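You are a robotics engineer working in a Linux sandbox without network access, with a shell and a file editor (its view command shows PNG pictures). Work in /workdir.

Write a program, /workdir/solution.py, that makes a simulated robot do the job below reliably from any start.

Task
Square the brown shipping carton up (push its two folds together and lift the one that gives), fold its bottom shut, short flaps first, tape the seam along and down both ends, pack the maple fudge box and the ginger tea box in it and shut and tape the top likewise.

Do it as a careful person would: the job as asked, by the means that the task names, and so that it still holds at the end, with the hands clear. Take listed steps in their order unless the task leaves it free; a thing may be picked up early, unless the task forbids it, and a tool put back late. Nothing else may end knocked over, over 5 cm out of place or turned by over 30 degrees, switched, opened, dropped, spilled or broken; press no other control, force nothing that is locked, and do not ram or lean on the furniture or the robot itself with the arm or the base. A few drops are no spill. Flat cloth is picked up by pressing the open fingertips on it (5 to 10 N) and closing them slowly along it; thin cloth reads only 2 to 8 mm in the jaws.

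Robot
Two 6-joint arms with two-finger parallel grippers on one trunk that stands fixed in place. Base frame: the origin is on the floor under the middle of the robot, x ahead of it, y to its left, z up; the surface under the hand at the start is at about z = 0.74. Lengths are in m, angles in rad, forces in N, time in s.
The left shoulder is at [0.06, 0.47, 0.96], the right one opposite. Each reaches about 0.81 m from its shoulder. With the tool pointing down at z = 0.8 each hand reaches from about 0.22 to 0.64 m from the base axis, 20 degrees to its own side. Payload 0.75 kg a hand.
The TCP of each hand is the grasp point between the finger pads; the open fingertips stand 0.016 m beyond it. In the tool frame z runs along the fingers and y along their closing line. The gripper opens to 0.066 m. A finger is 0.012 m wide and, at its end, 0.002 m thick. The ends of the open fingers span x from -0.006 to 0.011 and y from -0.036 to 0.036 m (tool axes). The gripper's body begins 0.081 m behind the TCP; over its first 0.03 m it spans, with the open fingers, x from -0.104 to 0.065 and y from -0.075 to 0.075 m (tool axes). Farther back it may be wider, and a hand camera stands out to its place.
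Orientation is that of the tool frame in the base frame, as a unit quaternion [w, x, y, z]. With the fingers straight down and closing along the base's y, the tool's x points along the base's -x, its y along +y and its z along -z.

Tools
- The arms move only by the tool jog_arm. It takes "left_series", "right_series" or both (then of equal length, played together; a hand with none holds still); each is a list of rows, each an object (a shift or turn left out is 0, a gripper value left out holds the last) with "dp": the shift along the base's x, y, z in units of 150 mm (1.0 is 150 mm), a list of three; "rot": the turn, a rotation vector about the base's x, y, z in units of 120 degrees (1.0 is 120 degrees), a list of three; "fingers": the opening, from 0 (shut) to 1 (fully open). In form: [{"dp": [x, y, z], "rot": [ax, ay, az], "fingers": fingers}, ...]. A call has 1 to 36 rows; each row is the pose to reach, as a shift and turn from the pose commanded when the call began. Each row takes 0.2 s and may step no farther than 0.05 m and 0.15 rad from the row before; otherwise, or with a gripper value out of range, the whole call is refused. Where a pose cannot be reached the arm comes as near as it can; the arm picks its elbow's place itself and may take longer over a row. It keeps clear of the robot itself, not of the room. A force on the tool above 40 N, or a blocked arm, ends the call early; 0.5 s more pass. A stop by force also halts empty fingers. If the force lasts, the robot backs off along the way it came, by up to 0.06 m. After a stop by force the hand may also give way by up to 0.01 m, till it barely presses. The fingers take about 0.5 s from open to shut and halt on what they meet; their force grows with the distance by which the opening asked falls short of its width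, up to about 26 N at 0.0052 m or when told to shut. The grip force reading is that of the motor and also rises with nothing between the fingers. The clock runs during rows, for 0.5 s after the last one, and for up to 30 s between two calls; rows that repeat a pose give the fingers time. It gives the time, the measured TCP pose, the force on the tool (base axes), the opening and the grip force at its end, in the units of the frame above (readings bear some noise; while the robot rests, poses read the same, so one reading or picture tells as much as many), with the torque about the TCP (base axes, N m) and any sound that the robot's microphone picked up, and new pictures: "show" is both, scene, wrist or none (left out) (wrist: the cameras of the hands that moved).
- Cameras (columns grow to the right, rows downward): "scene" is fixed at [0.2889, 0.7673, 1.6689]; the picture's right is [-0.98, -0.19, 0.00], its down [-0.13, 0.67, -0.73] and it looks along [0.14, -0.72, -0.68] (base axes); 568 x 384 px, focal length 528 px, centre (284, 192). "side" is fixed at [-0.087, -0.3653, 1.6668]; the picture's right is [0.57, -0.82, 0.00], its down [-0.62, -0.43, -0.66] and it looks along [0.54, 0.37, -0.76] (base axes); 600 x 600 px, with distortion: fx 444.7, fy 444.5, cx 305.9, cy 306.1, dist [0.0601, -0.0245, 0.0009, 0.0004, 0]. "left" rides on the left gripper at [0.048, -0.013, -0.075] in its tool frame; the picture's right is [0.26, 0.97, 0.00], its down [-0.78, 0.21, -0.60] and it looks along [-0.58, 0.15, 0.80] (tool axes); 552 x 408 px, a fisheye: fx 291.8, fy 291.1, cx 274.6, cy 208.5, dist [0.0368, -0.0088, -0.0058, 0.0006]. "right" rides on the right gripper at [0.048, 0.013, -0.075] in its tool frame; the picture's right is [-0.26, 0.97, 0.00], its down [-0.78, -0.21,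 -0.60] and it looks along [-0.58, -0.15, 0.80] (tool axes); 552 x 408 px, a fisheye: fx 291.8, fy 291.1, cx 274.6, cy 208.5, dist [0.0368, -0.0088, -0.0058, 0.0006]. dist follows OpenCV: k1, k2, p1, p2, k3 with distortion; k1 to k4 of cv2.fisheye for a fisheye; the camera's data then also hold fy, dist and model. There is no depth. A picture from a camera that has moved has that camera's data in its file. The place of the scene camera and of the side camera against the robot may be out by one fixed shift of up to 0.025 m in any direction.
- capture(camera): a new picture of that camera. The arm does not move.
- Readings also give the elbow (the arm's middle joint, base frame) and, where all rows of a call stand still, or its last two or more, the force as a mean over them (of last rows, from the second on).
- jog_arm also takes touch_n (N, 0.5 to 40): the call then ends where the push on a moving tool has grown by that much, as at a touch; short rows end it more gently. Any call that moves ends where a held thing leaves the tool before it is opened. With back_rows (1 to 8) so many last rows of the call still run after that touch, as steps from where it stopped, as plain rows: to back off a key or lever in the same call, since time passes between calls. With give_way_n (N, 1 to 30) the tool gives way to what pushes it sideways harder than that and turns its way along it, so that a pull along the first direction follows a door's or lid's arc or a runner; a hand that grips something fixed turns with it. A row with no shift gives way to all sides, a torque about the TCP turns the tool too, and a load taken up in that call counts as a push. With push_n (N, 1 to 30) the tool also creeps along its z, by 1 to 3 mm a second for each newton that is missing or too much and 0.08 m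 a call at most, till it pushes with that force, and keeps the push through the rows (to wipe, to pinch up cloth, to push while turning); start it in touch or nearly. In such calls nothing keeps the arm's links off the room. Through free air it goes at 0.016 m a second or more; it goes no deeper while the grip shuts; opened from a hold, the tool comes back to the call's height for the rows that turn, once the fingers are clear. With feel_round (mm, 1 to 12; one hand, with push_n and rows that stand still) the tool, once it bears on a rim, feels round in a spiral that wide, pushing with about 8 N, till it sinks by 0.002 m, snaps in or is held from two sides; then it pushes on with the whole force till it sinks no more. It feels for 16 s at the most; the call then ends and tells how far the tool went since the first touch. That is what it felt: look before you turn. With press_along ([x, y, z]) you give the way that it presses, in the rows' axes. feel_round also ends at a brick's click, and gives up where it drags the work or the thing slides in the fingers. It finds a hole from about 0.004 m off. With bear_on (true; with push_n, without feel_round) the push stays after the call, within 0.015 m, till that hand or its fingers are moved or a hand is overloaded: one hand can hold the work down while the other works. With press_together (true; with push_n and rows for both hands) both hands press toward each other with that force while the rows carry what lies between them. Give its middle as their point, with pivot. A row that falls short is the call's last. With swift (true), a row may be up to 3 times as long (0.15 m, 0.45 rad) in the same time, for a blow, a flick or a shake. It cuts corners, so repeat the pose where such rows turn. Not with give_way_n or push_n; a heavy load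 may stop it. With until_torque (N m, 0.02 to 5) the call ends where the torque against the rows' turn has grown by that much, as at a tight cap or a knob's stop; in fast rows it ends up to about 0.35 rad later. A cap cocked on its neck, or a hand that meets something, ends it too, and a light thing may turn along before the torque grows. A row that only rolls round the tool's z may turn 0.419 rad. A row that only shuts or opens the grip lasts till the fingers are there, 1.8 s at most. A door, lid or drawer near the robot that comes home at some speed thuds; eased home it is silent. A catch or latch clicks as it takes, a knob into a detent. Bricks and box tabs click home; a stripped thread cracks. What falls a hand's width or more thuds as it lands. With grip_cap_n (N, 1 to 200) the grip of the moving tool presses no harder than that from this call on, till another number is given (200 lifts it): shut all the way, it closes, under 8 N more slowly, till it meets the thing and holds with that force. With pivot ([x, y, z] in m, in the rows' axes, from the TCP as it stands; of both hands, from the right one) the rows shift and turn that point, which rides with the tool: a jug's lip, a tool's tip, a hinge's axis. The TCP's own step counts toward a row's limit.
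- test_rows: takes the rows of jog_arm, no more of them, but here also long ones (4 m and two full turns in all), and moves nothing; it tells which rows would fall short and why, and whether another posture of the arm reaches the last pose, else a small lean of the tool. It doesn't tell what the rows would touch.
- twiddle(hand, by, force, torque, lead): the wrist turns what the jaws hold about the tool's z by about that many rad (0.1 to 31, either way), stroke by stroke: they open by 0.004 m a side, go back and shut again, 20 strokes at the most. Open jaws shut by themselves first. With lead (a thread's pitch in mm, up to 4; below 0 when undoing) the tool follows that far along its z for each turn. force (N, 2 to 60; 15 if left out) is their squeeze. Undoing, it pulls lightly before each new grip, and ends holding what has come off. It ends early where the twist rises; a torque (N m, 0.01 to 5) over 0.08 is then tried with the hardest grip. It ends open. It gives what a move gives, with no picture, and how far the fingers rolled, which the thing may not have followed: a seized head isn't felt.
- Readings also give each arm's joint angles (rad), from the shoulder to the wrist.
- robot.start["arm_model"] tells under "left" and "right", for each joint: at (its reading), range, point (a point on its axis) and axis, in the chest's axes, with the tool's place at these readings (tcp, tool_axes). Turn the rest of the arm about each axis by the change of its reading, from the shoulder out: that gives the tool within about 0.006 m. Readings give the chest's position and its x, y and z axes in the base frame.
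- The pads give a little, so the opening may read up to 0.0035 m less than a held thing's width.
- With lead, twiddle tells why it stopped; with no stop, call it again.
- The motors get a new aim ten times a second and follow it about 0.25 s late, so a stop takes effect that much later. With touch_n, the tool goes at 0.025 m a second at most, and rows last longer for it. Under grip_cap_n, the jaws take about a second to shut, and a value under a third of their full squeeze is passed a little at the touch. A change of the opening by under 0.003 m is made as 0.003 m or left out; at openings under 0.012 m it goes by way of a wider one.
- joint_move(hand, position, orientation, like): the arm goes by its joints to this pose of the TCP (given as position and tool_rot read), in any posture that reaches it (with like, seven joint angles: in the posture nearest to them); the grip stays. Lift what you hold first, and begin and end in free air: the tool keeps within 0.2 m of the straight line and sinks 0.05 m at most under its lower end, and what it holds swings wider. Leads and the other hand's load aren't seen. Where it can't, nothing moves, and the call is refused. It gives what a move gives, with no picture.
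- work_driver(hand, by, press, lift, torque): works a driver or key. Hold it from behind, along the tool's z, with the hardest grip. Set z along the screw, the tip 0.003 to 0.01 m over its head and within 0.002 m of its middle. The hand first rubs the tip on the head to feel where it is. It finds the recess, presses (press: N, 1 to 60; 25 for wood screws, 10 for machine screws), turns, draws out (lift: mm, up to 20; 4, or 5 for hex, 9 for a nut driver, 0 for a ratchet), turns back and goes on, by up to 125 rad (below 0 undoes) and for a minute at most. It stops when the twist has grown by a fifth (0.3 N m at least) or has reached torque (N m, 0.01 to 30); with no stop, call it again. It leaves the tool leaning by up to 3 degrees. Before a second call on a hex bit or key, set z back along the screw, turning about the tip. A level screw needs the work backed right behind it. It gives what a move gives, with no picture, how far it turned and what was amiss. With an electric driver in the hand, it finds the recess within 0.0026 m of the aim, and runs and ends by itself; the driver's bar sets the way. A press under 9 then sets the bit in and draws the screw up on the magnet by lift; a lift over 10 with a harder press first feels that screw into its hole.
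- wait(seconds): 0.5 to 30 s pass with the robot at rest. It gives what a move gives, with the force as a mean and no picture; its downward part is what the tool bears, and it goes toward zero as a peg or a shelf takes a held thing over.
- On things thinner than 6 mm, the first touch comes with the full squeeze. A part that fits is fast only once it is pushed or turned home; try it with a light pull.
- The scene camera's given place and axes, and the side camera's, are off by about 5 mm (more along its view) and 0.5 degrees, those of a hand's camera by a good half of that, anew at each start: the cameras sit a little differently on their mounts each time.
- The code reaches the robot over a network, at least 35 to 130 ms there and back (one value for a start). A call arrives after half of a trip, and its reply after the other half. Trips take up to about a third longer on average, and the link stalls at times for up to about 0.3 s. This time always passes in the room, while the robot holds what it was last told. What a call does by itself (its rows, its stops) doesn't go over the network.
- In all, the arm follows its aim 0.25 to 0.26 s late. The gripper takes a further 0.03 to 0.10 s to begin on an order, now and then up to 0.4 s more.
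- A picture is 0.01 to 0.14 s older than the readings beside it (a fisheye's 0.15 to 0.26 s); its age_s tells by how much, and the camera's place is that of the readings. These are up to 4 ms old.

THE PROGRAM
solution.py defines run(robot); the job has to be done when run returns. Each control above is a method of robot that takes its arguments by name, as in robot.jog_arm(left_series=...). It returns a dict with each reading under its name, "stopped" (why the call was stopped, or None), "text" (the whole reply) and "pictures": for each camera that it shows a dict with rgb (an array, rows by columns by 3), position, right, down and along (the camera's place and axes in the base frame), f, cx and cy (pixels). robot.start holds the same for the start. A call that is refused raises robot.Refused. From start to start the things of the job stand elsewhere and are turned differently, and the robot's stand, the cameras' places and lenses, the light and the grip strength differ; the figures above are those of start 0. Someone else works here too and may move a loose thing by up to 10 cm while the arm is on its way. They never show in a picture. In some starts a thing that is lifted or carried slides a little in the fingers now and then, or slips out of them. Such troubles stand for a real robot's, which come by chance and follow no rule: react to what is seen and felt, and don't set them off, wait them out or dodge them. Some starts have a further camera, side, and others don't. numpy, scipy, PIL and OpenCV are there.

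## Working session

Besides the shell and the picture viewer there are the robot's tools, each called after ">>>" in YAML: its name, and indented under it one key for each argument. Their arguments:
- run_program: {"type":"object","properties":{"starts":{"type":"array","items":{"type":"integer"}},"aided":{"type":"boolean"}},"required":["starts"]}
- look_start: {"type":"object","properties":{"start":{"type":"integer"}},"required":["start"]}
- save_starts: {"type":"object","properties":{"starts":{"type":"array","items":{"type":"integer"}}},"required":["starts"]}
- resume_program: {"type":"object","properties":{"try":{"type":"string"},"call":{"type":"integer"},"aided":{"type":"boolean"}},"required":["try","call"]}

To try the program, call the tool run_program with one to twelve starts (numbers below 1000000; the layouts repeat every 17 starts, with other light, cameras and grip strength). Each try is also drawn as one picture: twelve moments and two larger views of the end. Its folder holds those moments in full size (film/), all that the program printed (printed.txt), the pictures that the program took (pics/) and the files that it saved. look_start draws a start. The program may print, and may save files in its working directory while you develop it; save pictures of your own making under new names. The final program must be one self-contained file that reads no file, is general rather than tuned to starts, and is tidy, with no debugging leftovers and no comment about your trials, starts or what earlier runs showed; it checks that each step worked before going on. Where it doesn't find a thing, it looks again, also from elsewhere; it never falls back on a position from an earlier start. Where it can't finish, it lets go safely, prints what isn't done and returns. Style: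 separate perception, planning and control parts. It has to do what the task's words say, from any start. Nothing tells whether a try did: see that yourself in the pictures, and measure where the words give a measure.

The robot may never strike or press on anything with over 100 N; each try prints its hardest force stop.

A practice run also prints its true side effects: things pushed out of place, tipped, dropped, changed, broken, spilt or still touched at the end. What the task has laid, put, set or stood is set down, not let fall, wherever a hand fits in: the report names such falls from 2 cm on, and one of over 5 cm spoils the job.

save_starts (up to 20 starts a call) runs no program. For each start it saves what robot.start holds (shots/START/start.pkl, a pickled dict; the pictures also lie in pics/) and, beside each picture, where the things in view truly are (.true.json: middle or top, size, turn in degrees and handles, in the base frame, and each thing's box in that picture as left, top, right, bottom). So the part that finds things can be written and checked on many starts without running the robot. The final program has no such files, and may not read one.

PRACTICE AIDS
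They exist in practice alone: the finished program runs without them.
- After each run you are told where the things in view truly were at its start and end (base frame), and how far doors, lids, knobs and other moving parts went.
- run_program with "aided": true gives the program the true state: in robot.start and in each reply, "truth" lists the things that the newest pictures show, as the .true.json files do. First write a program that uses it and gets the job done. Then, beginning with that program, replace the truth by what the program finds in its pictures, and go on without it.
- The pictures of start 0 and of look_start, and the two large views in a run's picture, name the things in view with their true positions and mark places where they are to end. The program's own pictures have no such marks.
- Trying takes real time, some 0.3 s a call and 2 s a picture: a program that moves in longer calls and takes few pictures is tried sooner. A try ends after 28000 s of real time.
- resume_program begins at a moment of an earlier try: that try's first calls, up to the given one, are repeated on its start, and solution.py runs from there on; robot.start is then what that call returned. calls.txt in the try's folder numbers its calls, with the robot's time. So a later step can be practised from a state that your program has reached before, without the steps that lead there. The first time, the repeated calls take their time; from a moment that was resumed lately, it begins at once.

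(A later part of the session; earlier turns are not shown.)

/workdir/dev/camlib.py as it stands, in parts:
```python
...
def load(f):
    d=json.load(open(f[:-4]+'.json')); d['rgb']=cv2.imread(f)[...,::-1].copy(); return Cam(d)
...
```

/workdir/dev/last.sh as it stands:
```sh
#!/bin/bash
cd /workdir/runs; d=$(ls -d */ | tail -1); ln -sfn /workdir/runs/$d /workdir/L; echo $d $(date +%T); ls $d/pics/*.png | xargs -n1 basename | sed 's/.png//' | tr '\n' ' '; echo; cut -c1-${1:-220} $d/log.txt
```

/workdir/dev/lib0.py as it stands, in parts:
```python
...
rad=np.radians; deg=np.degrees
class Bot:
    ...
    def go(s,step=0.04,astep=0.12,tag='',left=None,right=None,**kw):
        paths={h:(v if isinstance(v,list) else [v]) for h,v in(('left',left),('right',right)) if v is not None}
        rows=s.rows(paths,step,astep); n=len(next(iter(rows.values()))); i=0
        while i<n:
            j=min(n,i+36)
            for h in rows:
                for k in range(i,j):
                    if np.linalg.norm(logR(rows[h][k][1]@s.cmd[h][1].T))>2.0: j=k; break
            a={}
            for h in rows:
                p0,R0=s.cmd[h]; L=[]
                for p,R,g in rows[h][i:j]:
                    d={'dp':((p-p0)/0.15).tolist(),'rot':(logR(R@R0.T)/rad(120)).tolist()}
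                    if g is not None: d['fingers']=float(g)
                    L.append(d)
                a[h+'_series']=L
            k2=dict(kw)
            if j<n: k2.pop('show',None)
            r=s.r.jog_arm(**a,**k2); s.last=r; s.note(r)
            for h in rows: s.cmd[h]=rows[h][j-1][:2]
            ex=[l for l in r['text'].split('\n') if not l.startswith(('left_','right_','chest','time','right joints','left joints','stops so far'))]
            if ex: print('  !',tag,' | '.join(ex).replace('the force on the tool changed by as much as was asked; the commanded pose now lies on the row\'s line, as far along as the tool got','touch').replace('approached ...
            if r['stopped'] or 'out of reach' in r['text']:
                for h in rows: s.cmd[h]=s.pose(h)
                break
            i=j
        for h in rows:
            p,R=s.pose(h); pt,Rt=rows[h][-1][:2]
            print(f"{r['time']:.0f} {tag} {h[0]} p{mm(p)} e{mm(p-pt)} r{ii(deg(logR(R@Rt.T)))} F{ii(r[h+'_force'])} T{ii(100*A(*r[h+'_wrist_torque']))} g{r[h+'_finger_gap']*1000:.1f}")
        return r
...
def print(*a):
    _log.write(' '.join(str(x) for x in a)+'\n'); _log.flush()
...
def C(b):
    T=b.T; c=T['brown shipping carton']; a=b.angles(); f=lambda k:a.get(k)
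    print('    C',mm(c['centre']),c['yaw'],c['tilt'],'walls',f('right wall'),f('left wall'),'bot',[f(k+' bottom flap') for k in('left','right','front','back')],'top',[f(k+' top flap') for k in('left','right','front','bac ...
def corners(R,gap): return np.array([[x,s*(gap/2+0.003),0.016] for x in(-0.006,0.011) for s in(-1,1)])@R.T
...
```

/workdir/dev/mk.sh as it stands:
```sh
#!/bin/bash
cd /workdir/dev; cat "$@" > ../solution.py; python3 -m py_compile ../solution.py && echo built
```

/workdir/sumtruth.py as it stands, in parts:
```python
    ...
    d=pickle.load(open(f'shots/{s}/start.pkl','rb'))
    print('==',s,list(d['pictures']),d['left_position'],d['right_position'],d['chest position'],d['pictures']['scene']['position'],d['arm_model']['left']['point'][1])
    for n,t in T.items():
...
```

```bash
cd /workdir/dev && cat id4.py && python3 id4.py 2>&1 | cut -c1-200 | tail -30; cat id3.py; cat e8.py
```

```text
from id3 import *
OUT=pickle.load(open('id3.pkl','rb'))
def fk(h,q):
    s=1 if h=='right' else -1; B=Rz(s*q[0]); R=B@Ry(q[1]+q[3])@Rz(s*q[4])@Ry(q[5])@Rz(s*q[6])
    return SH[h]+B@(Ry(q[1])@A(.06,0,.3)+Ry(q[1]+q[3])@A(0,0,.3))+.1997*R[:,2],R
J=[0,1,3,4,5,6]
G={}
for run,h,r,pic,x in OUT:
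    X,N,K=flat(DD[runs.index(run)][3]); c=Cam(pic); p,R=A(*r[h+'_position']),q2R(r[h+'_tool_rot']); X=X[::6]; uv=moved(c,x).proj(X)
    G.setdefault((run,h),[]).append((c,p,R,ik(h,p,R)[0],X,uv))
def model(h,c,p,R,q,x,k):
    s=1 if h=='right' else -1; rdir=A(np.cos(s*q[0]),np.sin(s*q[0]),0)
    a=0.06*np.cos(q[1])+0.3*np.sin(q[1]); f=0.3*np.sin(q[1]+q[3]); M=np.cross(R[:,2],-Z); F=Rz(s*q[0])@Ry(q[1]+q[3]); t=.2*R[:,2]@rdir
    d=np.zeros(7); d[J]=x[:6]; d[1]+=k[0]*(1.5*a+f+.3*t); d[3]+=k[1]*(f+.3*t); d[4]+=k[2]*s*M@F[:,2]; d[5]+=k[3]*M@(F@Rz(s*q[4]))[:,1]
    p2,R2=fk(h,q+d); p2=p2+x[12:15]; e=copy.copy(c); e.p=p2+R2@(R.T@(c.p-p)+x[6:9]); e.R=R2@rv(x[9:12])@R.T@c.R; return e,p2-p
for name,sb,sm,sk in(('M1',1e-5,.002,1e-6),('M1 free mount',1e-5,.02,1e-6),('M2 base',.02,.002,1e-6),('M3 grav',1e-5,.002,.05)):
    sig=np.r_[[.04]*6,[sm]*3,[.004]*3,[sb]*3]; keys=list(G)
    def res1(key,x,k): return np.r_[np.concatenate([(model(key[1],*g[:4],x,k)[0].proj(g[4])-g[5]).ravel() for g in G[key]])/2,x/sig]
    k=np.zeros(4); xs=[least_squares(lambda x:res1(key,x,k),np.zeros(15),x_scale=sig).x for key in keys]
    if sk>1e-3:
        s=least_squares(lambda y:np.concatenate([res1(key,y[15*i:15*i+15],y[-4:]) for i,key in enumerate(keys)]+[y[-4:]/sk]),np.r_[np.concatenate(xs),k],x_scale=np.r_[np.tile(sig,6),[sk]*4],max_nfev=6); xs=s.x[:-4].reshape(6,15); k=s.x[-4:]
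    print(name,k)
    for key,x in zip(keys,xs): print(key[0][9:],key[1][0],'rms px %.2f'%(2*res1(key,x,k)[:-15].std()),deg(x[:6]).round(1),mm(x[6:9]),deg(x[9:12]).round(1),mm(x[12:]),'tcp',mm(np.mean([model(key[1],*g[:4],x,k)[1] for g in G[key]],0)))
M1 [0. 0. 0. 0.]
16 l rms px 0.63 [ 1.3  0.3 -0.2 -3.8 -0.9 -1.5] (-5,-3,3) [-0.5 -0.   0.1] (0,0,0) tcp (-3,-1,-9)
16 r rms px 0.59 [-0.3 -0.3  0.3  0.6 -0.   1.4] (-2,2,1) [-0.  -0.5 -0. ] (0,0,0) tcp (-1,-1,1)
13 l rms px 0.34 [ 0.3 -0.1  0.3 -0.8 -0.7  0.2] (-3,0,5) [-0.2 -0.3  0. ] (0,0,0) tcp (0,-1,-2)
13 r rms px 0.32 [-0.9 -0.1  0.3  2.5 -0.2  1.1] (1,0,-3) [ 0.1 -0.2  0. ] (0,0,0) tcp (1,1,2)
4 l rms px 0.53 [-0.1  0.3 -0.8  0.3  0.7  3.6] (-1,1,2) [-0.4  0.1 -0. ] (0,0,0) tcp (1,-1,2)
4 r rms px 0.64 [-1.4 -0.1 -0.3  3.3  1.4 -1.1] (0,-2,5) [-0.1 -0.2  0. ] (0,0,0) tcp (0,0,6)
M1 free mount [0. 0. 0. 0.]
16 l rms px 0.62 [ 1.3  0.3 -0.1 -3.8 -0.9 -1.5] (-6,-3,4) [-0.6 -0.   0. ] (0,0,0) tcp (-3,-1,-9)
16 r rms px 0.60 [-0.3 -0.3  0.4  0.6 -0.   1.4] (-2,2,1) [ 0.  -0.4  0. ] (0,0,0) tcp (-1,-1,2)
13 l rms px 0.33 [ 0.3 -0.2  0.4 -0.8 -0.7  0.2] (-3,0,6) [-0.2 -0.3 -0. ] (0,0,0) tcp (-1,-1,-2)
13 r rms px 0.32 [-0.9 -0.   0.2  2.5 -0.2  1.1] (1,0,-3) [ 0.1 -0.2  0. ] (0,0,0) tcp (2,1,2)
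4 l rms px 0.53 [-0.1  0.3 -0.8  0.3  0.7  3.6] (-1,1,2) [-0.4  0.1 -0. ] (0,0,0) tcp (1,0,2)
4 r rms px 0.63 [-1.4 -0.2 -0.2  3.2  1.3 -1.1] (0,-2,5) [-0.1 -0.3 -0. ] (0,0,0) tcp (0,0,7)
M2 base [0. 0. 0. 0.]
16 l rms px 0.61 [ 1.2  0.3  0.1 -3.9 -0.8 -1.6] (-4,-3,1) [-0.5 -0.2  0.1] (0,-4,-1) tcp (-3,-3,-11)
16 r rms px 0.57 [-0.7 -0.6  0.4  0.6  0.1  1.1] (-3,1,0) [ 0.  -0.4 -0. ] (-2,3,-2) tcp (-2,0,1)
13 l rms px 0.34 [ 0.1 -0.   0.2 -0.8 -0.7  0. ] (-3,0,5) [-0.2 -0.2  0. ] (-2,-1,0) tcp (-1,-1,-2)
13 r rms px 0.24 [-0.9  0.   0.2  2.5 -0.4  1. ] (0,-1,-1) [ 0.  -0.2  0. ] (-2,-1,2) tcp (0,0,4)
4 l rms px 0.51 [ 0.  -0.1 -0.6  0.3  0.8  3.9] (-1,1,2) [-0.3 -0.  -0. ] (2,1,-4) tcp (1,0,1)
4 r rms px 0.62 [-1.1 -0.3 -0.2  3.3  1.5 -0.9] (1,-1,3) [-0.  -0.3  0. ] (3,-1,-3) tcp (1,0,5)
M3 grav [ 0.0021 -0.0057  0.0007  0.0026]
16 l rms px 0.62 [ 1.3  0.2 -0.  -3.8 -0.8 -1.4] (-5,-3,4) [-0.5 -0.   0.1] (0,0,0) tcp (-3,-1,-9)
16 r rms px 0.58 [-0.3 -0.4  0.5  0.6  0.   1.4] (-2,2,1) [-0.  -0.5 -0. ] (0,0,0) tcp (-1,-1,2)
13 l rms px 0.34 [ 0.3 -0.2  0.4 -0.8 -0.7  0.2] (-3,0,6) [-0.2 -0.3  0. ] (0,0,0) tcp (-1,-1,-1)
13 r rms px 0.33 [-0.9 -0.2  0.4  2.5 -0.2  1.1] (1,0,-3) [ 0.1 -0.2  0. ] (0,0,0) tcp (1,1,2)
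4 l rms px 0.52 [-0.1  0.2 -0.7  0.3  0.7  3.7] (-1,1,3) [-0.3  0.1 -0. ] (0,0,0) tcp (1,0,2)
4 r rms px 0.64 [-1.4 -0.2 -0.1  3.3  1.4 -1.1] (0,-2,5) [-0.1 -0.2  0. ] (0,0,0) tcp (0,0,7)
exec(open('lib0.py').read().replace("_log=open('log.txt','w')","import sys;_log=sys.stdout"))
from camlib import *
import copy
from scipy.optimize import least_squares
runs=('010_start16','010_start13','010_start4'); DD=[pickle.load(open(f'../runs/{r}/id.pkl','rb')) for r in runs]
def flat(T):
    a=A(*T['left wall']['centre']); b=A(*T['back wall']['pivot']); u=b-a; u[2]=0; u=unit(u); v=A(-u[1],u[0],0); o=(a-0.075*u+b-0.37*u)/2; o[2]=0.74
    P=lambda x,y:o+x*u+y*v+min(.0122,.007+x*.035)*Z; S=[(P(.15,-.04),P(.15,.04),u,0)]
    for s in(1,-1):
        S+=[(P(.15,s*.058),P(.15,s*.115),u,0),(P(.01,s*.047),P(.14,s*.047),v,0),(P(.16,s*.0505),P(.36,s*.0505),v,0)]
        S+=[(P(.16,s*.1255),P(.36,s*.1255),s*v,1),(P(.01,s*.122),P(.14,s*.122),s*v,1),(P(.367,s*.055),P(.367,s*.12),u,1),(P(.003,s*.055),P(.003,s*.12),-u,1)]
    X=[];N=[];K=[]
    for a,b,n,k in S:
        for t in np.linspace(0,1,int(np.linalg.norm(b-a)/.008)): X.append(a+(b-a)*t);N.append(n);K.append(k)
    return np.array(X),np.array(N),np.array(K)
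def moved(c,x): d=copy.copy(c); d.p=c.p+x[:3]; d.R=rv(x[3:])@c.R; return d
def samp(g,uv): sh=uv.shape[:-1]; uv=uv.reshape(sh[0],-1,2).astype(np.float32); return cv2.remap(g,uv[...,0],uv[...,1],cv2.INTER_LINEAR,borderMode=cv2.BORDER_REPLICATE).reshape(sh)
def resp(g,uv,n,K):
    a,m,b=samp(g,uv-2.5*n),samp(g,uv),samp(g,uv+2.5*n); return np.where(K==0,np.minimum(a,b)-m,(samp(g,uv+n)-samp(g,uv-n))*.4)
def fit(c,X,N,K):
    g0=np.log(c.rgb.astype(np.float32).mean(2)+10); g=cv2.GaussianBlur(g0,(0,0),1.0); rng=np.random.default_rng(0)
    ok=cv2.dilate(cv2.erode((g0<np.log(80)).astype(np.uint8),np.ones((7,7))),np.ones((17,17))).astype(np.float32)
    def geo(d):
        uv=d.proj(X); t=d.proj(X+np.cross(N,Z)*.002)-uv; n=np.c_[-t[:,1],t[:,0]]; n/=np.linalg.norm(n,axis=1,keepdims=True); n*=np.sign(((d.proj(X+N*.002)-uv)*n).sum(1))[:,None]; return uv,n
    best=(-1,None); sh=np.stack(np.meshgrid(np.arange(-36,37,2),np.arange(-36,37,2)),-1).reshape(-1,1,2); ax=unit(X.mean(0)-c.p)
    for a in np.arange(-7,7.1,1):
      for dz in(-.02,-.01,0,.01,.02):
        uv,n=geo(moved(c,np.r_[ax*dz,ax*rad(a)])); sc=np.clip(resp(g,uv+sh,n,K),0,.03).mean(1); i=sc.argmax()
        if sc[i]>best[0]: best=(sc[i],uv+sh[i])
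    x=least_squares(lambda x:np.r_[(moved(c,x).proj(X)-best[1]).ravel(),x[:3]*2000],np.zeros(6)).x
    for w in(8,6,4,3,2):
        uv,n=geo(moved(c,x)); o=np.arange(-w,w+.1,.25); r=resp(g,uv+o[:,None,None]*n,n,K); tg=uv+o[r.argmax(0)][:,None]*n
        m=(r.max(0)>.012)&(samp(ok,tg[:,None])[:,0]<.5)&(tg>3).all(1)&(tg<A(*g.shape[::-1])-3).all(1); wt=np.where(K==0,1,.4)*m
        s=least_squares(lambda x:((moved(c,x).proj(X)-tg)*n).sum(1)*wt,x,loss='cauchy',f_scale=w/6,x_scale=.01); x=s.x
    return x,m.mean(),np.median(abs(s.fun[m]))
if __name__=='__main__':
  OUT=[]
  for (D,S,F,T),run in zip(DD,runs):
    X,N,K=flat(T); print(run)
    for h,r,pic in S:
        c=Cam(pic); x,m,e=fit(c,X,N,K); p,R=A(*r[h+'_position']),q2R(r[h+'_tool_rot']); dp=rv(x[3:])@(p-c.p)+c.p+x[:3]-p
        print(h[0],'tcp',mm(dp),'intool',mm(R.T@dp),'rot tool',deg(R.T@x[3:]).round(1),f'{m:.2f} {e:.2f}',ii(deg(A(*r[h+'_joint angles'])[[0,1,3,4,5,6]]))); OUT.append((run,h,r,pic,x))
  pickle.dump(OUT,open('id3.pkl','wb'))
def run(robot):
    b=Bot(robot); rng=np.random.default_rng(1); D=[]; S=[]
    for h,s in(('left',1),('right',-1)): jm(b,h,A(0.35,0.3*s,1.0),frame(-Z,[0,1,0]))
    for i in range(70):
        P={}
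        for h,s in(('left',1),('right',-1)):
            while 1:
                if i%3==0: p=A(rng.uniform(.28,.5),s*rng.uniform(.12,.45),rng.uniform(.92,1.08)); R=Rz(-s*rng.uniform(0,1))@rv(rng.normal(size=3)*0.25+A(0,-0.3,0))@frame(-Z,[0,1,0])
                else: k=0.02 if i%3==1 else 0.006; p=b.cmd[h][0]+rng.normal(size=3)*k; R=rv(rng.normal(size=3)*k*3)@b.cmd[h][1]
                q,d=ik(h,p,R)
                if 0.25<d<0.58 and q[5]>0.5 and q[5]<2 and abs(q[4])<1.2 and p[2]>0.9: break
            P[h]=(p,R)
        r=b.go(**P,step=0.03 if i%3==0 else 0.006,astep=0.1 if i%3==0 else 0.03)
        D.append((P,{k:v for k,v in r.items() if k not in('pictures','truth')}))
    t=b.T['back wall']; c=(A(*t['centre'])+A(*b.T['left wall']['centre']))/2
    for h,s in(('left',1),('right',-1)): jm(b,h,A(0.3,0.5*s,1.0),frame(-Z,[0,1,0]))
    for h,s in(('left',1),('right',-1)):
        n=0
        while n<8:
            ray=unit([rng.uniform(-.2,.6),-s*rng.uniform(0,1.2),-1]); p,R=lookpose(h,c,ray,rng.uniform(.33,.42),up=Rz(rng.uniform(-1,1))@A(1,-s*0.5,0))
            q,d=ik(h,p,R)
            if not(0.25<d<0.58 and 0.4<q[5]<2 and abs(q[4])<1.3 and abs(q[6])<2.5 and p[2]>0.9): continue
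            n+=1; b.go(**{h:(p,R)}); r=robot.wait(seconds=0.6); pic=b.cap(h); S.append((h,{k:v for k,v in r.items() if k not in('pictures','truth')},pic))
        jm(b,h,A(0.3,0.5*s,1.0),frame(-Z,[0,1,0]))
    F={k:b.cap(k) for k in('scene','side')}
    pickle.dump((D,S,F,b.T),open('id.pkl','wb'))
```

```bash
cd /workdir && python3 -c "
import json,glob
for s in range(17):
    T={}
    for f in glob.glob(f'shots/{s}/pics/*.true.json'):
        for t in json.load(open(f))['things']: T[t['name']]=t
    g=lambda k:(T[k]['centre'][:2],T[k].get('yaw')) if k in T else None
    print(s,'C',g('brown shipping carton'),'tray',g('treat tray'),'gun',g('red tape gun'),'leaf',g('carton leaflet'))
"
```

```text
0 C ([0.501, -0.223], -74.0) tray None gun ([0.493, -0.568], -5.0) leaf None
1 C ([0.511, -0.21], -94.0) tray ([0.515, 0.125], 132.0) gun None leaf None
2 C ([0.528, -0.19], -91.0) tray ([0.453, 0.082], 0.0) gun None leaf None
3 C ([0.32, -0.175], -90.0) tray ([0.371, 0.132], 122.0) gun ([0.36, -0.57], 0.0) leaf ([0.66, -0.25], -90.0)
4 C ([0.447, -0.125], -91.0) tray ([0.492, 0.204], -136.0) gun None leaf None
5 C ([0.472, -0.147], -69.0) tray None gun ([0.509, -0.546], -24.0) leaf None
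6 C ([0.309, -0.077], -67.0) tray ([0.335, 0.209], 8.0) gun ([0.338, -0.449], -1.0) leaf ([0.681, -0.116], -100.0)
7 C None tray None gun None leaf None
8 C None tray None gun None leaf None
9 C ([0.344, -0.11], -79.0) tray ([0.375, 0.219], -80.0) gun ([0.409, -0.439], -7.0) leaf None
10 C ([0.43, -0.226], -114.0) tray None gun ([0.434, -0.577], 4.0) leaf ([0.744, -0.366], -92.0)
11 C ([0.426, -0.159], -79.0) tray ([0.525, 0.148], 36.0) gun None leaf None
12 C ([0.316, -0.072], -73.0) tray ([0.481, 0.251], 21.0) gun None leaf None
13 C None tray None gun None leaf None
14 C ([0.47, -0.025], -90.0) tray ([0.5, 0.276], 108.0) gun ([0.51, -0.419], 0.0) leaf None
15 C ([0.356, -0.097], -87.0) tray ([0.478, 0.179], 87.0) gun None leaf None
16 C ([0.444, -0.032], -85.0) tray None gun None leaf None
```

```bash
cd /workdir/dev && python3 - <<'E'
import pickle
for s in (16,13,4):
    D,S,F,T=pickle.load(open(f'../runs/010_start{s}/id.pkl','rb'))
    print(s,{k:(T[k]['centre'][:2],T[k].get('yaw')) for k in('brown shipping carton','treat tray','red tape gun','carton leaflet','maple fudge box','ginger tea box') if k in T})
print(D[3][1])
E
cat > lib1.py <<'E'
import numpy as np, cv2, json, pickle, time
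from scipy.spatial.transform import Rotation as Rot
np.set_printoptions(precision=4, suppress=True, linewidth=200)
_log=open('log.txt','w')
def print(*a):
    _log.write(' '.join(str(x) for x in a)+'\n'); _log.flush()
A=lambda *x: np.array(x,float)
X,Y,Z=np.eye(3); rad=np.radians; deg=np.degrees; norm=np.linalg.norm
def unit(v): v=np.asarray(v,float); return v/norm(v)
def q2R(q): return Rot.from_quat([q[1],q[2],q[3],q[0]]).as_matrix()
def R2q(R): q=Rot.from_matrix(R).as_quat(); return [float(q[i]) for i in(3,0,1,2)]
def rv(v): return Rot.from_rotvec(v).as_matrix()
def logR(R): return Rot.from_matrix(R).as_rotvec()
def Rz(a): c,s=np.cos(a),np.sin(a); return np.array([[c,-s,0],[s,c,0],[0,0,1.]])
def Ry(a): c,s=np.cos(a),np.sin(a); return np.array([[c,0,s],[0,1.,0],[-s,0,c]])
def frame(z,y): z=unit(z); y=np.asarray(y,float); y=unit(y-z*(y@z)); return np.c_[np.cross(y,z),y,z]
def framex(z,x): z=unit(z); x=np.asarray(x,float); x=unit(x-z*(x@z)); return np.c_[x,np.cross(z,x),z]
def cs(a,u,v): return u*np.cos(rad(a))+v*np.sin(rad(a))
def ii(v): return '('+','.join(str(int(round(x))) for x in v)+')'
def mm(v): return ii(1000*np.asarray(v))
SH={'left':A(0.06,0.47,0.96),'right':A(0.06,-0.47,0.96)}
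LO=A(-3.05,-1.81,.04,-3.05,-1.83,-3.05); HI=A(3.05,1.22,3.1,3.05,2.19,3.05)
def fk(h,q):
    s=1 if h=='right' else -1; B=Rz(s*q[0]); F=Ry(q[1]+q[2]); R=B@F@Rz(s*q[3])@Ry(q[4])@Rz(s*q[5])
    return SH[h]+B@(Ry(q[1])@A(.06,0,.3)+F@A(0,0,.3))+.1997*R[:,2],R
def wrap(a): return (a+np.pi)%(2*np.pi)-np.pi
def ik(h,p,R,near=None):
    s=1 if h=='right' else -1; w=p-0.1997*R[:,2]-SH[h]; a=np.arctan2(w[1],w[0]); L1=np.hypot(.06,.3); L2=.3; d=min(norm(w),L1+L2-1e-4)
    e=np.arccos((d*d-L1*L1-L2*L2)/(2*L1*L2)); up=np.arctan2(np.hypot(w[0],w[1]),w[2])-np.arctan2(L2*np.sin(e),L1+L2*np.cos(e)); o=np.arctan2(.06,.3)
    M=(Rz(a)@Ry(up+e)).T@R
    q=A(s*a,up-o,e+o,s*np.arctan2(M[1,2],M[0,2]),np.arccos(np.clip(M[2,2],-1,1)),s*np.arctan2(M[2,1],-M[2,0]))
    if near is not None:
        f=A(*q[:3],wrap(q[3]+np.pi),-q[4],wrap(q[5]+np.pi))
        if norm(f-near)<norm(q-near): return f
    return q
def reach(h,p,R): return norm(p-0.1997*R[:,2]-SH[h])
class Arm:
    def __init__(s,h): s.h=h; s.off=np.zeros(6); s.ep=A(-3,4.5,-1,-5,-4,-4)/1e3; s.em=A(3,21,16,5,4,4)/1e3; s.lean=np.zeros(6); s.cmd=None
    def read(s,r):
        h=s.h; s.meas=(A(*r[h+'_position']),q2R(r[h+'_tool_rot'])); s.q=ik(h,*s.meas,A(*r[h+'_joint angles'])[[0,1,3,4,5,6]])
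        s.F=A(*r[h+'_force']); s.M=A(*r[h+'_wrist_torque']); s.gap=r[h+'_finger_gap']
        if s.cmd is None: s.cmd=s.meas; s.aim=s.pose; s.qa=s.q+s.off
    @property
    def pose(s): return fk(s.h,s.q+s.off)
    @property
    def p(s): return s.pose[0]
    def lag(s): return (s.ep+s.em)/2+s.lean*(s.ep-s.em)/2
    def order(s,p,R):
        q=ik(s.h,p,R,s.qa); s.lean=np.clip(s.lean+(q-s.qa)/.004,-1,1); s.qa=q; s.aim=(p,R)
        return fk(s.h,q-s.off-s.lag())
class Bot:
    def __init__(s,robot,off=None):
        s.r=robot; s.a={h:Arm(h) for h in SH}; s.L,s.R=s.a['left'],s.a['right']; s.T={}; s.quiet=False
        if off: s.L.off,s.R.off=rad(off[0]),rad(off[1])
        s.note(robot.start)
    def note(s,r):
        for t in r.get('truth',[]) or []: s.T[t['name'].replace('brown shipping carton ','')]=t
        if 'left_position' in r:
            s.last=r
            for a in s.a.values(): a.read(r)
        return r
    def extra(s,r,tag):
        ex=[l for l in r['text'].split('\n') if not l.startswith(('left_','right_','chest','time','right joints','left joints','stops so far'))]
        if ex: print('  !',tag,' | '.join(ex).replace('the force on the tool changed by as much as was asked; the commanded pose now lies on the row\'s line, as far along as the tool got','touch').replace('approached as far as the arm can','').replace('(1 is at the shoulder)','')[:200])
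    def send(s,rows,tag='',**kw):
        a={}
        for h,L in rows.items():
            p0,R0=s.a[h].cmd; a[h+'_series']=[dict(dp=((p-p0)/.15).tolist(),rot=(logR(R@R0.T)/rad(120)).tolist(),**({} if g is None else {'fingers':float(g)})) for p,R,g in L]
        r=s.note(s.r.jog_arm(**a,**kw)); s.extra(r,tag); bad=r['stopped'] or 'out of reach' in r['text']
        for h,L in rows.items():
            m=s.a[h]
            if not bad: m.cmd=L[-1][:2]; continue
            if "row's line" in r['text']:
                P=[m.cmd]+[x[:2] for x in L]; best=None
                for (p0,R0),(p1,R1) in zip(P,P[1:]):
                    d=p1-p0; t=np.clip((m.meas[0]-p0)@d/max(d@d,1e-12),0,1); e=norm(p0+t*d-m.meas[0])
                    if best is None or e<best[0]: best=(e,(p0+t*d,rv(t*logR(R1@R0.T))@R0))
                m.cmd=best[1]
            else: m.cmd=m.meas
            m.aim=m.pose; m.qa=m.q+m.off
        return r,bad
    def go(s,step=0.035,astep=0.11,tag='',left=None,right=None,settle=0,**kw):
        paths={h:(v if isinstance(v,list) else [v]) for h,v in(('left',left),('right',right)) if v is not None}
        rows={h:[] for h in paths}
        for i in range(max(map(len,paths.values()))):
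            W={h:P[min(i,len(P)-1)] for h,P in paths.items()}
            k=max(1,*[int(np.ceil(max(norm(w[0]-s.a[h].aim[0])/step,norm(logR(w[1]@s.a[h].aim[1].T))/astep))) for h,w in W.items()])
            for h,w in W.items():
                m=s.a[h]; p0,R0=m.aim; t=logR(w[1]@R0.T)
                if reach(h,w[0],w[1])>.6: print('  ! far',h,round(reach(h,w[0],w[1]),3))
                for j in range(1,k+1): rows[h].append((*m.order(p0+(w[0]-p0)*j/k,rv(t*j/k)@R0),w[2] if len(w)>2 else None))
        n=len(next(iter(rows.values()))); i=0; aims={h:s.a[h].aim for h in rows}
        while i<n:
            j=min(n,i+36)
            for h in rows:
                for k in range(i,j):
                    if norm(logR(rows[h][k][1]@s.a[h].cmd[1].T))>2.0: j=k; break
            r,bad=s.send({h:L[i:j] for h,L in rows.items()},tag,**kw); i=j
            if bad: break
        if settle and not bad: s.settle(list(rows),settle)
        if not s.quiet:
            for h in rows: s.show(h,tag,aims[h])
        return r
    def settle(s,hs,n=3,tol=.001):
        for i in range(n):
            rows={}; st={}
            for h in hs:
                m=s.a[h]; err=m.qa-m.off-m.q
                if norm(m.p-m.aim[0])<tol: continue
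                c=ik(h,*m.cmd,m.q); e=m.q-c; band=m.em-m.ep; sh=e-m.lag(); m.ep=m.ep+sh; m.em=m.em+sh
                m.lean=np.where(abs(err)>A(1,1,1,2,2,5)/1e3,np.where(err*m.lean>0,np.sign(err),.7*np.sign(err)),m.lean)
                rows[h]=[(*fk(h,m.qa-m.off-m.lag()),None)]
            if not rows: break
            s.send(rows)
            if s.quiet is None: print('   settle',[mm(s.a[h].p-s.a[h].aim[0]) for h in hs])
    def show(s,h,tag='',aim=None):
        m=s.a[h]; p,R=m.pose; pt,Rt=aim or m.aim
        print(f"{s.last['time']:.0f} {tag} {h[0]} p{mm(p)} e{mm(p-pt)} r{ii(deg(logR(R@Rt.T)))} F{ii(m.F)} g{m.gap*1000:.1f}")
    def jm(s,h,p,R,q=None):
        m=s.a[h]; q=ik(h,p,R) if q is None else q; m.lean=np.sign(q-m.q); m.qa=q; m.aim=(p,R); c=q-m.off-m.lag(); m.cmd=fk(h,c)
        r=s.note(s.r.joint_move(hand=h,position=m.cmd[0].tolist(),orientation=R2q(m.cmd[1]),like=np.insert(c,2,0).tolist())); s.extra(r,'jm')
        if not s.quiet: s.show(h,'jm')
    def cap(s,*cc):
        for c in cc: r=s.note(s.r.capture(camera=c))
        return r['pictures'][c]
    def wait(s,t=.6): return s.note(s.r.wait(seconds=t))
    def angles(s): return {k:v['now'] for k,v in s.T.items() if 'now' in v}
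def lookpose(h,t,ray,d,up=None):
    s=1 if h=='right' else -1; camp=A(0.048,0.013*s,-0.075); c=unit([-0.40,-0.11*s,0.91])
    Ft=framex(c,[-1,-0.26*s,0]); ray=unit(ray); Fw=framex(ray,Z if up is None else up); R=Fw@Ft.T
    return A(*t)-ray*d-R@camp,R
def tip(p,R,y=0,g=None,z=0.016,x=0.002): return (p-R@A(x,y,z),R,g)
def C(b):
    T=b.T; c=T['brown shipping carton']; a=b.angles(); f=lambda k:a.get(k)
    print('    C',mm(c['centre']),c['yaw'],c['tilt'],'w',f('right wall'),'bot',ii([f(k+' bottom flap') for k in('left','right','front','back')]),'top',ii([f(k+' top flap') for k in('left','right','front','back')]))
OFF={16:([1.3,.3,-.2,-3.8,-.9,-1.5],[-.3,-.3,.3,.6,0,1.4]),13:([.3,-.1,.3,-.8,-.7,.2],[-.9,-.1,.3,2.5,-.2,1.1]),4:([-.1,.3,-.8,.3,.7,3.6],[-1.4,-.1,-.3,3.3,1.4,-1.1])}
E
```

```text
16 {'brown shipping carton': ([0.444, -0.032], -85.0), 'treat tray': ([0.527, 0.277], 174.0), 'red tape gun': ([0.472, -0.442], -2.0), 'carton leaflet': ([0.802, -0.042], -97.0), 'maple fudge box': ([0.521, 0.216], 174.0), 'ginger tea box': ([0.533, 0.332], 174.0)}
13 {'brown shipping carton': ([0.425, -0.12], -59.0), 'treat tray': ([0.501, 0.196], -147.0), 'red tape gun': ([0.491, -0.559], -16.0), 'carton leaflet': ([0.82, -0.102], -80.0), 'maple fudge box': ([0.535, 0.144], -147.0), 'ginger tea box': ([0.471, 0.242], -147.0)}
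4 {'brown shipping carton': ([0.447, -0.125], -91.0), 'treat tray': ([0.492, 0.204], -136.0), 'red tape gun': ([0.457, -0.556], -12.0), 'carton leaflet': ([0.777, -0.246], -91.0), 'maple fudge box': ([0.535, 0.16], -136.0), 'ginger tea box': ([0.454, 0.244], -136.0)}
{'stopped': None, 'text': "time: 11.0\nleft_position: [0.3899, 0.2911, 1.0344]\nleft_tool_rot: [0.037, 0.037, 0.996, 0.075]\nleft_force: [-2.0, 1.9, -1.1]\nleft_wrist_torque: [-0.02, -0.07, 0.0]\nleft_finger_gap: 0.0661\nleft_grip_force: 0.0\nleft_joint angles: [0.585, 0.061, 0.0, 1.592, -0.168, 1.506, 0.522]\nleft_elbow: [0.1249, 0.427, 1.2559]\nright_position: [0.3188, -0.3869, 0.9459]\nright_tool_rot: [0.034, -0.039, 0.99, -0.133]\nright_force: [-1.2, -1.2, -1.2]\nright_wrist_torque: [0.08, -0.05, 0.01]\nright_finger_gap: 0.0661\nright_grip_force: 0.1\nright_joint angles: [0.508, -0.173, 0.0, 2.183, -0.29, 1.208, 0.543]\nright_elbow: [0.0659, -0.467, 1.2662]\nleft joints allow a turn about the tool's z of: [3.491, -2.443]\nright joints allow a turn about the tool's z of: [2.443, -3.491]\nchest position: [-0.0002, -0.0001, 0.9599]\nchest axes: [[1.0, 0.0, 0.0], [0.0, 1.0, 0.0], [0.0, 0.0, 1.0]]", 'time': 11.0, 'left_position': [0.3899, 0.2911, 1.0344], 'left_tool_rot': [0.037, 0.037, 0.996, 0.075], 'left_force': [-2.0, 1.9, -1.1], 'left_wrist_torque': [-0.02, -0.07, 0.0], 'left_finger_gap': 0.0661, 'left_grip_force': 0.0, 'left_joint angles': [0.585, 0.061, 0.0, 1.592, -0.168, 1.506, 0.522], 'left_elbow': [0.1249, 0.427, 1.2559], 'right_position': [0.3188, -0.3869, 0.9459], 'right_tool_rot': [0.034, -0.039, 0.99, -0.133], 'right_force': [-1.2, -1.2, -1.2], 'right_wrist_torque': [0.08, -0.05, 0.01], 'right_finger_gap': 0.0661, 'right_grip_force': 0.1, 'right_joint angles': [0.508, -0.173, 0.0, 2.183, -0.29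, 1.208, 0.543], 'right_elbow': [0.0659, -0.467, 1.2662], "left joints allow a turn about the tool's z of": [3.491, -2.443], "right joints allow a turn about the tool's z of": [2.443, -3.491], 'chest position': [-0.0002, -0.0001, 0.9599], 'chest axes': [[1.0, 0.0, 0.0], [0.0, 1.0, 0.0], [0.0, 0.0, 1.0]]}
```

```bash
cd /workdir/dev && cat > e9.py <<'E'
def run(robot):
    b=Bot(robot,OFF[13]); b.quiet=None
    b.jm('left',A(0.33,0.15,0.95),frame(-Z,Y)); b.jm('right',A(0.4,-0.35,0.98),frame(-Z,Y)); b.cap('scene','side','right')
    t=b.T['brown shipping carton']; c=A(*t['centre']); c[2]=0.74; u=cs(t['yaw'],X,Y); v=np.cross(Z,u)
    Lf=c-0.11*u; H=c+0.11*u+.0035*Z; Rf=c+0.26*u
    RL=framex(cs(50,u,-Z),v); RR=framex(cs(50,-u,-Z),v)
    print(ik('left',Lf,RL),ik('right',Rf,RR))
    yl=.0025*np.sign(RL[2,1]); yr=.0075*np.sign(RR[2,1])
    tl=lambda p,g=None:tip(p,RL,yl,g); tr=lambda p,g=None:tip(p,RR,yr,g)
    b.go(left=tl(Lf-.015*u+.08*Z,0),right=tr(Rf+.015*u+.08*Z,.15))
    b.go(left=tl(Lf-.012*u+.015*Z),right=tr(Rf+.012*u+.02*Z),step=.015,settle=3)
    for d in(4,2,0,-1.5):
        b.go(left=tl(Lf-.012*u+(.0032+d/1e3)*Z),right=tr(Rf+.012*u+(.0096+d/1e3)*Z),step=.003)
    b.cap('left','right','scene')
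    for d in(0,.006,.012):
        b.go(left=tl(Lf+d*u+.002*Z),right=tr(Rf-d*u+.0096*Z),step=.003); C(b)
    for a in(6,10,16,25,40,60,80,90):
        b.go(right=tr(H+(.138 if a<20 else .143)*cs(a,u,Z)),left=tl(Lf+(.012 if a<20 else .005)*u+.002*Z),step=.005); C(b)
        if a in(10,40,90): b.cap('right','scene')
        if a-b.angles()['right wall']>18: return
    p=b.R.aim[0]
    b.go(right=(p+0.03*u,RR),step=0.006); C(b)
    b.go(right=(p+0.08*u+0.05*Z,RR),step=0.01); C(b)
    for i in range(2): b.wait(5); C(b)
    b.cap('scene')
E
./mk.sh lib1.py e9.py
```

```text
built
```

>>> run_program:
  starts: [13]
  aided: true

```text
start 13: the program crashed; ended at 4 s after 5 calls; force stops 0; side effects: none; picture: runs/011_start13/film.png
truly, at the start (base frame, m): maple fudge box middle [0.535, 0.144, 0.78], turned -147.0 degrees; brown shipping carton inside top [0.386, -0.143, 0.818], turned -59.0 degrees; ginger tea box middle [0.471, 0.242, 0.779], turned -147.0 degrees; brown shipping carton left bottom flap middle [0.334, -0.134, 0.748], turned to 0.0 degrees (shut 90.0, open 0.0); brown shipping carton front bottom flap middle [0.348, -0.166, 0.742], turned to 0.0 degrees (shut 90.0, open 0.0); brown shipping carton left wall middle [0.407, -0.09, 0.748], turned to 2.0 degrees (shut 90.0, open 0.0); brown shipping carton left top flap middle [0.48, -0.047, 0.748], turned to 0.0 degrees (shut 90.0, open 0.0); brown shipping carton back bottom flap middle [0.425, -0.295, 0.751], turned to 0.0 degrees (shut 90.0, open 0.0); brown shipping carton front top flap middle [0.501, -0.075, 0.742], turned to 0.0 degrees (shut 90.0, open 0.0); brown shipping carton back wall middle [0.502, -0.249, 0.751], turned to 178.0 degrees (shut 90.0, open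 0.0); brown shipping carton right bottom flap middle [0.447, -0.323, 0.744], turned to -0.0 degrees (shut 90.0, open 0.0)
truly, at the end (base frame, m): maple fudge box middle [0.535, 0.144, 0.78], turned -147.0 degrees; brown shipping carton inside top [0.386, -0.143, 0.818], turned -59.0 degrees; ginger tea box middle [0.471, 0.242, 0.779], turned -147.0 degrees; brown shipping carton back bottom flap middle [0.425, -0.295, 0.751], turned to 0.0 degrees (shut 90.0, open 0.0); brown shipping carton right bottom flap middle [0.447, -0.323, 0.744], turned to -0.0 degrees (shut 90.0, open 0.0); brown shipping carton back wall middle [0.502, -0.249, 0.751], turned to 178.0 degrees (shut 90.0, open 0.0); brown shipping carton right wall middle [0.52, -0.279, 0.744], turned to 2.0 degrees (shut 90.0, open 0.0); treat tray middle [0.501, 0.196, 0.745], turned -147.0 degrees; brown shipping carton front bottom flap middle [0.348, -0.166, 0.742], turned to 0.0 degrees (shut 90.0, open 0.0); brown shipping carton left top flap middle [0.48, -0.047, 0.748], turned to 0.0 degrees (shut 90.0, open 0.0); red tape gun middle [0.491, -0.559, 0.769], turned -16.0 degrees; brown shipping carton left wall middle [0.407, -0.09, 0.748], turned to 2.0 degrees (shut 90.0, open 0.0); brown shipping carton right top flap middle [0.593, -0.236, 0.744], turned to -0.0 degrees (shut 90.0, open 0.0); brown shipping carton left bottom flap middle [0.334, -0.134, 0.748], turned to 0.0 degrees (shut 90.0, open 0.0); brown shipping carton back top flap middle [0.578, -0.203, 0.751], turned to 0.0 degrees (shut 90.0, open 0.0); brown shipping carton front top flap middle [0.501, -0.075, 0.742], turned to 0.0 degrees (shut 90.0, open 0.0)
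truly, parts that move: brown shipping carton left bottom flap turns from 90 (shut) to 0 (open) degrees: 0 at the start, 0 to 0 on the way, 0 at the end; brown shipping carton front bottom flap turns from 90 (shut) to 0 (open) degrees: 0 at the start, 0 to 0 on the way, 0 at the end; brown shipping carton left wall turns from 90 (shut) to 0 (open) degrees: 2 at the start, 2 to 2 on the way, 2 at the end; brown shipping carton left top flap turns from 90 (shut) to 0 (open) degrees: 0 at the start, 0 to 0 on the way, 0 at the end; brown shipping carton back bottom flap turns from 90 (shut) to 0 (open) degrees: 0 at the start, 0 to 0 on the way, 0 at the end; brown shipping carton front top flap turns from 90 (shut) to 0 (open) degrees: 0 at the start, 0 to 0 on the way, 0 at the end; brown shipping carton back wall turns from 90 (shut) to 0 (open) degrees: 178 at the start, 178 to 178 on the way, 178 at the end; brown shipping carton right bottom flap turns from 90 (shut) to 0 (open) degrees: -0 at the start, -0 to -0 on the way, -0 at the end
Traceback (most recent call last):
  File "solution.py", line 140, in run
    t=b.T['brown shipping carton']; c=A(*t['centre']); c[2]=0.74; u=cs(t['yaw'],X,Y); v=np.cross(Z,u)
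      ~~~^^^^^^^^^^^^^^^^^^^^^^^^^
KeyError: 'brown shipping carton'
```

```bash
/workdir/dev/last.sh
```

```text
011_start13/ 12:15:04
000_left 000_right 000_scene 000_side 003_scene 004_side 005_right 
2 jm l p(328,150,949) e(-2,0,-1) r(0,0,0) F(0,0,1) g65.9
4 jm r p(401,-351,979) e(1,-1,-1) r(0,0,0) F(3,2,1) g65.9
```

```bash
cd /workdir/dev && python3 - <<'E'
s=open('lib1.py').read()
i=s.index('def C(b):'); j=s.index('OFF=')
s=s[:i]+'''def cframe(b):
    """front wall hinge-line centre, u (left->right), w (bottom->top), n (front->back)"""
    T=b.T; p0,p1=(A(*T['front %s flap'%k]['pivot']) for k in('bottom','top')); o=(p0+p1)/2
    w=-unit(T['right wall']['axis']); u=unit(A(*T['back wall']['pivot'])-A(*T['left wall']['pivot'])); return o,u,w,np.cross(u,w)
def C(b):
    a=b.angles(); f=lambda k:a.get(k,-99); o,u,w,n=cframe(b); old=[k for k in('front bottom flap','front top flap','right wall','back wall','left wall') if k not in b.fresh]
    print('    C',mm(o),'u',ii(100*u),'w',ii(100*w),'wall',f('right wall'),'bot',ii([f(k+' bottom flap') for k in('left','right','front','back')]),'top',ii([f(k+' top flap') for k in('left','right','front','back')]),'stale%d'%len(old) if old else '')
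'''+s[j:]
s=s.replace("        if 'left_position' in r:","        if r.get('truth'): s.fresh={t['name'].replace('brown shipping carton ','') for t in r['truth']}\n        if 'left_position' in r:")
open('lib1.py','w').write(s)
s=open('e9.py').read()
s=s.replace("t=b.T['brown shipping carton']; c=A(*t['centre']); c[2]=0.74; u=cs(t['yaw'],X,Y); v=np.cross(Z,u)","c,u,v,_=cframe(b); c[2]=0.74; u=unit(u*A(1,1,0)); v=np.cross(Z,u)")
open('e9.py','w').write(s)
E
./mk.sh lib1.py e9.py
```

```text
built
```

>>> run_program:
  starts: [13]
  aided: true

```text
start 13: the program ran to its end; ended at 28 s after 27 calls; force stops 0; side effects: parcel left is still touched; picture: runs/012_start13/film.png
truly, at the start (base frame, m): maple fudge box middle [0.535, 0.144, 0.78], turned -147.0 degrees; brown shipping carton inside top [0.386, -0.143, 0.818], turned -59.0 degrees; ginger tea box middle [0.471, 0.242, 0.779], turned -147.0 degrees; brown shipping carton left bottom flap middle [0.334, -0.134, 0.748], turned to 0.0 degrees (shut 90.0, open 0.0); brown shipping carton front bottom flap middle [0.348, -0.166, 0.742], turned to 0.0 degrees (shut 90.0, open 0.0); brown shipping carton left wall middle [0.407, -0.09, 0.748], turned to 2.0 degrees (shut 90.0, open 0.0); brown shipping carton left top flap middle [0.48, -0.047, 0.748], turned to 0.0 degrees (shut 90.0, open 0.0); brown shipping carton back bottom flap middle [0.425, -0.295, 0.751], turned to 0.0 degrees (shut 90.0, open 0.0); brown shipping carton front top flap middle [0.501, -0.075, 0.742], turned to 0.0 degrees (shut 90.0, open 0.0); brown shipping carton back wall middle [0.502, -0.249, 0.751], turned to 178.0 degrees (shut 90.0, open 0.0); brown shipping carton right bottom flap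 middle [0.447, -0.323, 0.744], turned to -0.0 degrees (shut 90.0, open 0.0)
truly, at the end (base frame, m): brown shipping carton middle [0.418, -0.112, 0.742], turned -59.0 degrees; maple fudge box middle [0.535, 0.144, 0.78], turned -147.0 degrees; brown shipping carton inside top [0.38, -0.135, 0.818], turned -59.0 degrees; ginger tea box middle [0.471, 0.242, 0.779], turned -147.0 degrees; brown shipping carton left wall middle [0.4, -0.082, 0.748], turned to 2.0 degrees (shut 90.0, open 0.0); brown shipping carton right wall middle [0.512, -0.272, 0.744], turned to 2.0 degrees (shut 90.0, open 0.0); brown shipping carton left bottom flap middle [0.327, -0.125, 0.748], turned to 0.0 degrees (shut 90.0, open 0.0); brown shipping carton left top flap middle [0.473, -0.039, 0.748], turned to 0.0 degrees (shut 90.0, open 0.0); brown shipping carton back wall middle [0.494, -0.241, 0.751], turned to 178.0 degrees (shut 90.0, open 0.0); brown shipping carton right top flap middle [0.585, -0.228, 0.744], turned to -0.1 degrees (shut 90.0, open 0.0); brown shipping carton front bottom flap middle [0.342, -0.157, 0.742], turned to 0.0 degrees (shut 90.0, open 0.0); brown shipping carton right bottom flap middle [0.439, -0.315, 0.744], turned to -0.1 degrees (shut 90.0, open 0.0); brown shipping carton front top flap middle [0.495, -0.067, 0.742], turned to 0.0 degrees (shut 90.0, open 0.0); brown shipping carton back top flap middle [0.571, -0.196, 0.751], turned to 0.1 degrees (shut 90.0, open 0.0); brown shipping carton back bottom flap middle [0.418, -0.286, 0.751], turned to 0.1 degrees (shut 90.0, open 0.0); red tape gun middle [0.491, -0.559, 0.769], turned -16.0 degrees
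truly, parts that move: brown shipping carton left bottom flap turns from 90 (shut) to 0 (open) degrees: 0 at the start, 0 to 0 on the way, 0 at the end; brown shipping carton front bottom flap turns from 90 (shut) to 0 (open) degrees: 0 at the start, 0 to 0 on the way, 0 at the end; brown shipping carton left wall turns from 90 (shut) to 0 (open) degrees: 2 at the start, 2 to 2 on the way, 2 at the end; brown shipping carton left top flap turns from 90 (shut) to 0 (open) degrees: 0 at the start, 0 to 0 on the way, 0 at the end; brown shipping carton back bottom flap turns from 90 (shut) to 0 (open) degrees: 0 at the start, 0 to 0.1 on the way, 0.1 at the end; brown shipping carton front top flap turns from 90 (shut) to 0 (open) degrees: 0 at the start, 0 to 0 on the way, 0 at the end; brown shipping carton back wall turns from 90 (shut) to 0 (open) degrees: 178 at the start, 178 to 178 on the way, 178 at the end; brown shipping carton right bottom flap turns from 90 (shut) to 0 (open) degrees: -0 at the start, -0.1 to -0 on the way, -0.1 at the end
```

```bash
/workdir/dev/last.sh
```

```text
012_start13/ 12:16:47
000_left 000_right 000_scene 000_side 003_scene 004_side 005_right 018_left 019_right 020_scene 027_right 028_scene 
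3 jm l p(328,149,950) e(-2,-1,0) r(0,0,0) F(0,0,1) g65.9
4 jm r p(400,-351,979) e(0,-1,-1) r(0,0,0) F(3,2,1) g65.9
[ 1.011   0.8194  1.6146  0.8974  0.0153 -2.4824] [0.0303 1.1431 0.9014 0.5969 1.501  2.4625]
10  l p(352,-4,830) e(0,-1,-1) r(0,0,0) F(-1,2,0) g0.0
10  r p(574,-371,825) e(1,-1,-2) r(0,0,0) F(-6,0,1) g9.7
   settle ['(2,2,-3)', '(-2,1,-6)']
   settle ['(1,4,-4)', '(-1,2,-1)']
   settle ['(1,2,-3)', '(0,-1,0)']
14  l p(355,-4,763) e(1,2,-3) r(1,0,1) F(0,-1,-1) g0.0
14  r p(571,-369,768) e(0,-1,0) r(0,0,0) F(-2,0,-1) g9.7
16  l p(352,-9,763) e(-1,-3,6) r(0,0,0) F(-1,2,1) g0.0
16  r p(573,-369,766) e(2,-2,5) r(0,-1,0) F(-6,0,1) g9.7
17  l p(352,-9,762) e(-1,-3,6) r(0,0,1) F(-1,2,1) g0.0
17  r p(575,-369,766) e(4,-1,7) r(0,-1,0) F(-5,-1,1) g9.7
18  l p(351,-9,759) e(-3,-3,5) r(0,0,0) F(-1,2,1) g0.0
18  r p(576,-369,764) e(4,-1,7) r(0,-1,0) F(-4,-1,1) g9.7
18  l p(350,-10,757) e(-4,-4,5) r(0,0,0) F(-1,2,2) g0.0
18  r p(576,-369,764) e(4,-2,9) r(0,-1,0) F(-4,0,2) g9.7
21  l p(363,-18,759) e(3,-2,7) r(0,-1,0) F(-2,2,2) g0.0
21  r p(564,-360,756) e(-1,-2,-1) r(0,0,0) F(7,0,-2) g9.7
    C (426,-121,742) u (52,-86,0) w (86,51,0) wall 2.0 bot (0,0,0,0) top (0,0,0,0) 
22  l p(366,-25,761) e(3,-4,9) r(-2,-2,0) F(-2,2,3) g0.0
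22  r p(563,-359,757) e(1,-6,0) r(0,0,-1) F(8,-2,-3) g9.7
    C (426,-120,742) u (51,-86,0) w (86,51,0) wall 2.0 bot (0,0,0,0) top (0,0,0,0) 
23  l p(370,-29,761) e(4,-2,9) r(-2,-3,1) F(-2,2,3) g0.0
23  r p(560,-355,757) e(2,-8,0) r(0,0,-1) F(7,-2,-2) g9.7
    C (424,-117,742) u (51,-86,0) w (86,51,0) wall 2.0 bot (0,0,0,0) top (0,0,0,0) 
24  l p(370,-29,762) e(4,-2,9) r(-2,-3,1) F(-1,3,4) g0.0
24  r p(559,-354,764) e(0,-7,-1) r(0,0,-1) F(7,-2,-3) g9.2
    C (422,-116,744) u (51,-86,2) w (86,51,0) wall 2.0 bot (0,0,0,0) top (0,0,0,0) 
25  l p(371,-29,761) e(5,-2,9) r(-2,-3,1) F(-2,2,2) g0.0
25  r p(555,-345,774) e(-3,1,-1) r(0,0,0) F(5,0,-1) g9.7
    C (422,-116,742) u (50,-87,0) w (86,50,0) wall 2.0 bot (0,0,0,0) top (0,0,0,0) 
27  l p(371,-29,761) e(5,-3,8) r(-2,-3,1) F(-1,1,2) g0.0
27  r p(555,-343,789) e(-1,-1,0) r(0,0,0) F(7,0,-2) g9.7
    C (422,-116,742) u (50,-87,0) w (86,50,0) wall 2.0 bot (0,0,0,0) top (0,0,0,0) 
28  l p(366,-25,761) e(4,-4,8) r(-2,-2,1) F(2,-2,1) g0.0
28  r p(554,-340,811) e(0,0,-1) r(0,0,0) F(6,0,-2) g9.7
    C (418,-112,742) u (51,-86,0) w (86,51,0) wall 2.0 bot (0,0,0,0) top (0,0,0,0) 
```

```bash
cd /workdir/dev && cat > e10.py <<'E'
def run(robot):
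    b=Bot(robot); D=[]
    for pl,pr in(((.33,.15,.95),(.55,-.37,.85)),((.4,.0,.9),(.3,-.3,.95))):
        b.jm('left',A(*pl),frame([0.3,-.3,-1],Y)); b.jm('right',A(*pr),frame([0,.7,-1],Y))
        c={h:ik(h,*b.a[h].cmd) for h in SH}
        def rec(t): D.append((t,[c[h].copy() for h in SH],[b.a[h].q.copy() for h in SH],[b.a[h].F for h in SH]))
        rec('0')
        for d,n in[(30,1)]+[(3,1)]*2+[(-4,1)]*9+[(4,1)]*9+[(-40,1),(40,1),(-5,10),(5,10),(-50,3),(50,3)]:
            b.send({h:[(*fk(h,c[h]+d*(i+1)/1e3*A(1,1,-1,1,1,1)),None) for i in range(n)] for h in SH})
            for h in SH: c[h]+=d*n/1e3*A(1,1,-1,1,1,1)
            rec(f'{d}x{n}')
            if abs(d)!=4: b.wait(.5); rec('w')
            if abs(d)==40: b.wait(3); rec('W')
    pickle.dump(D,open('id.pkl','wb'))
E
./mk.sh lib1.py e10.py
```

```text
built
```

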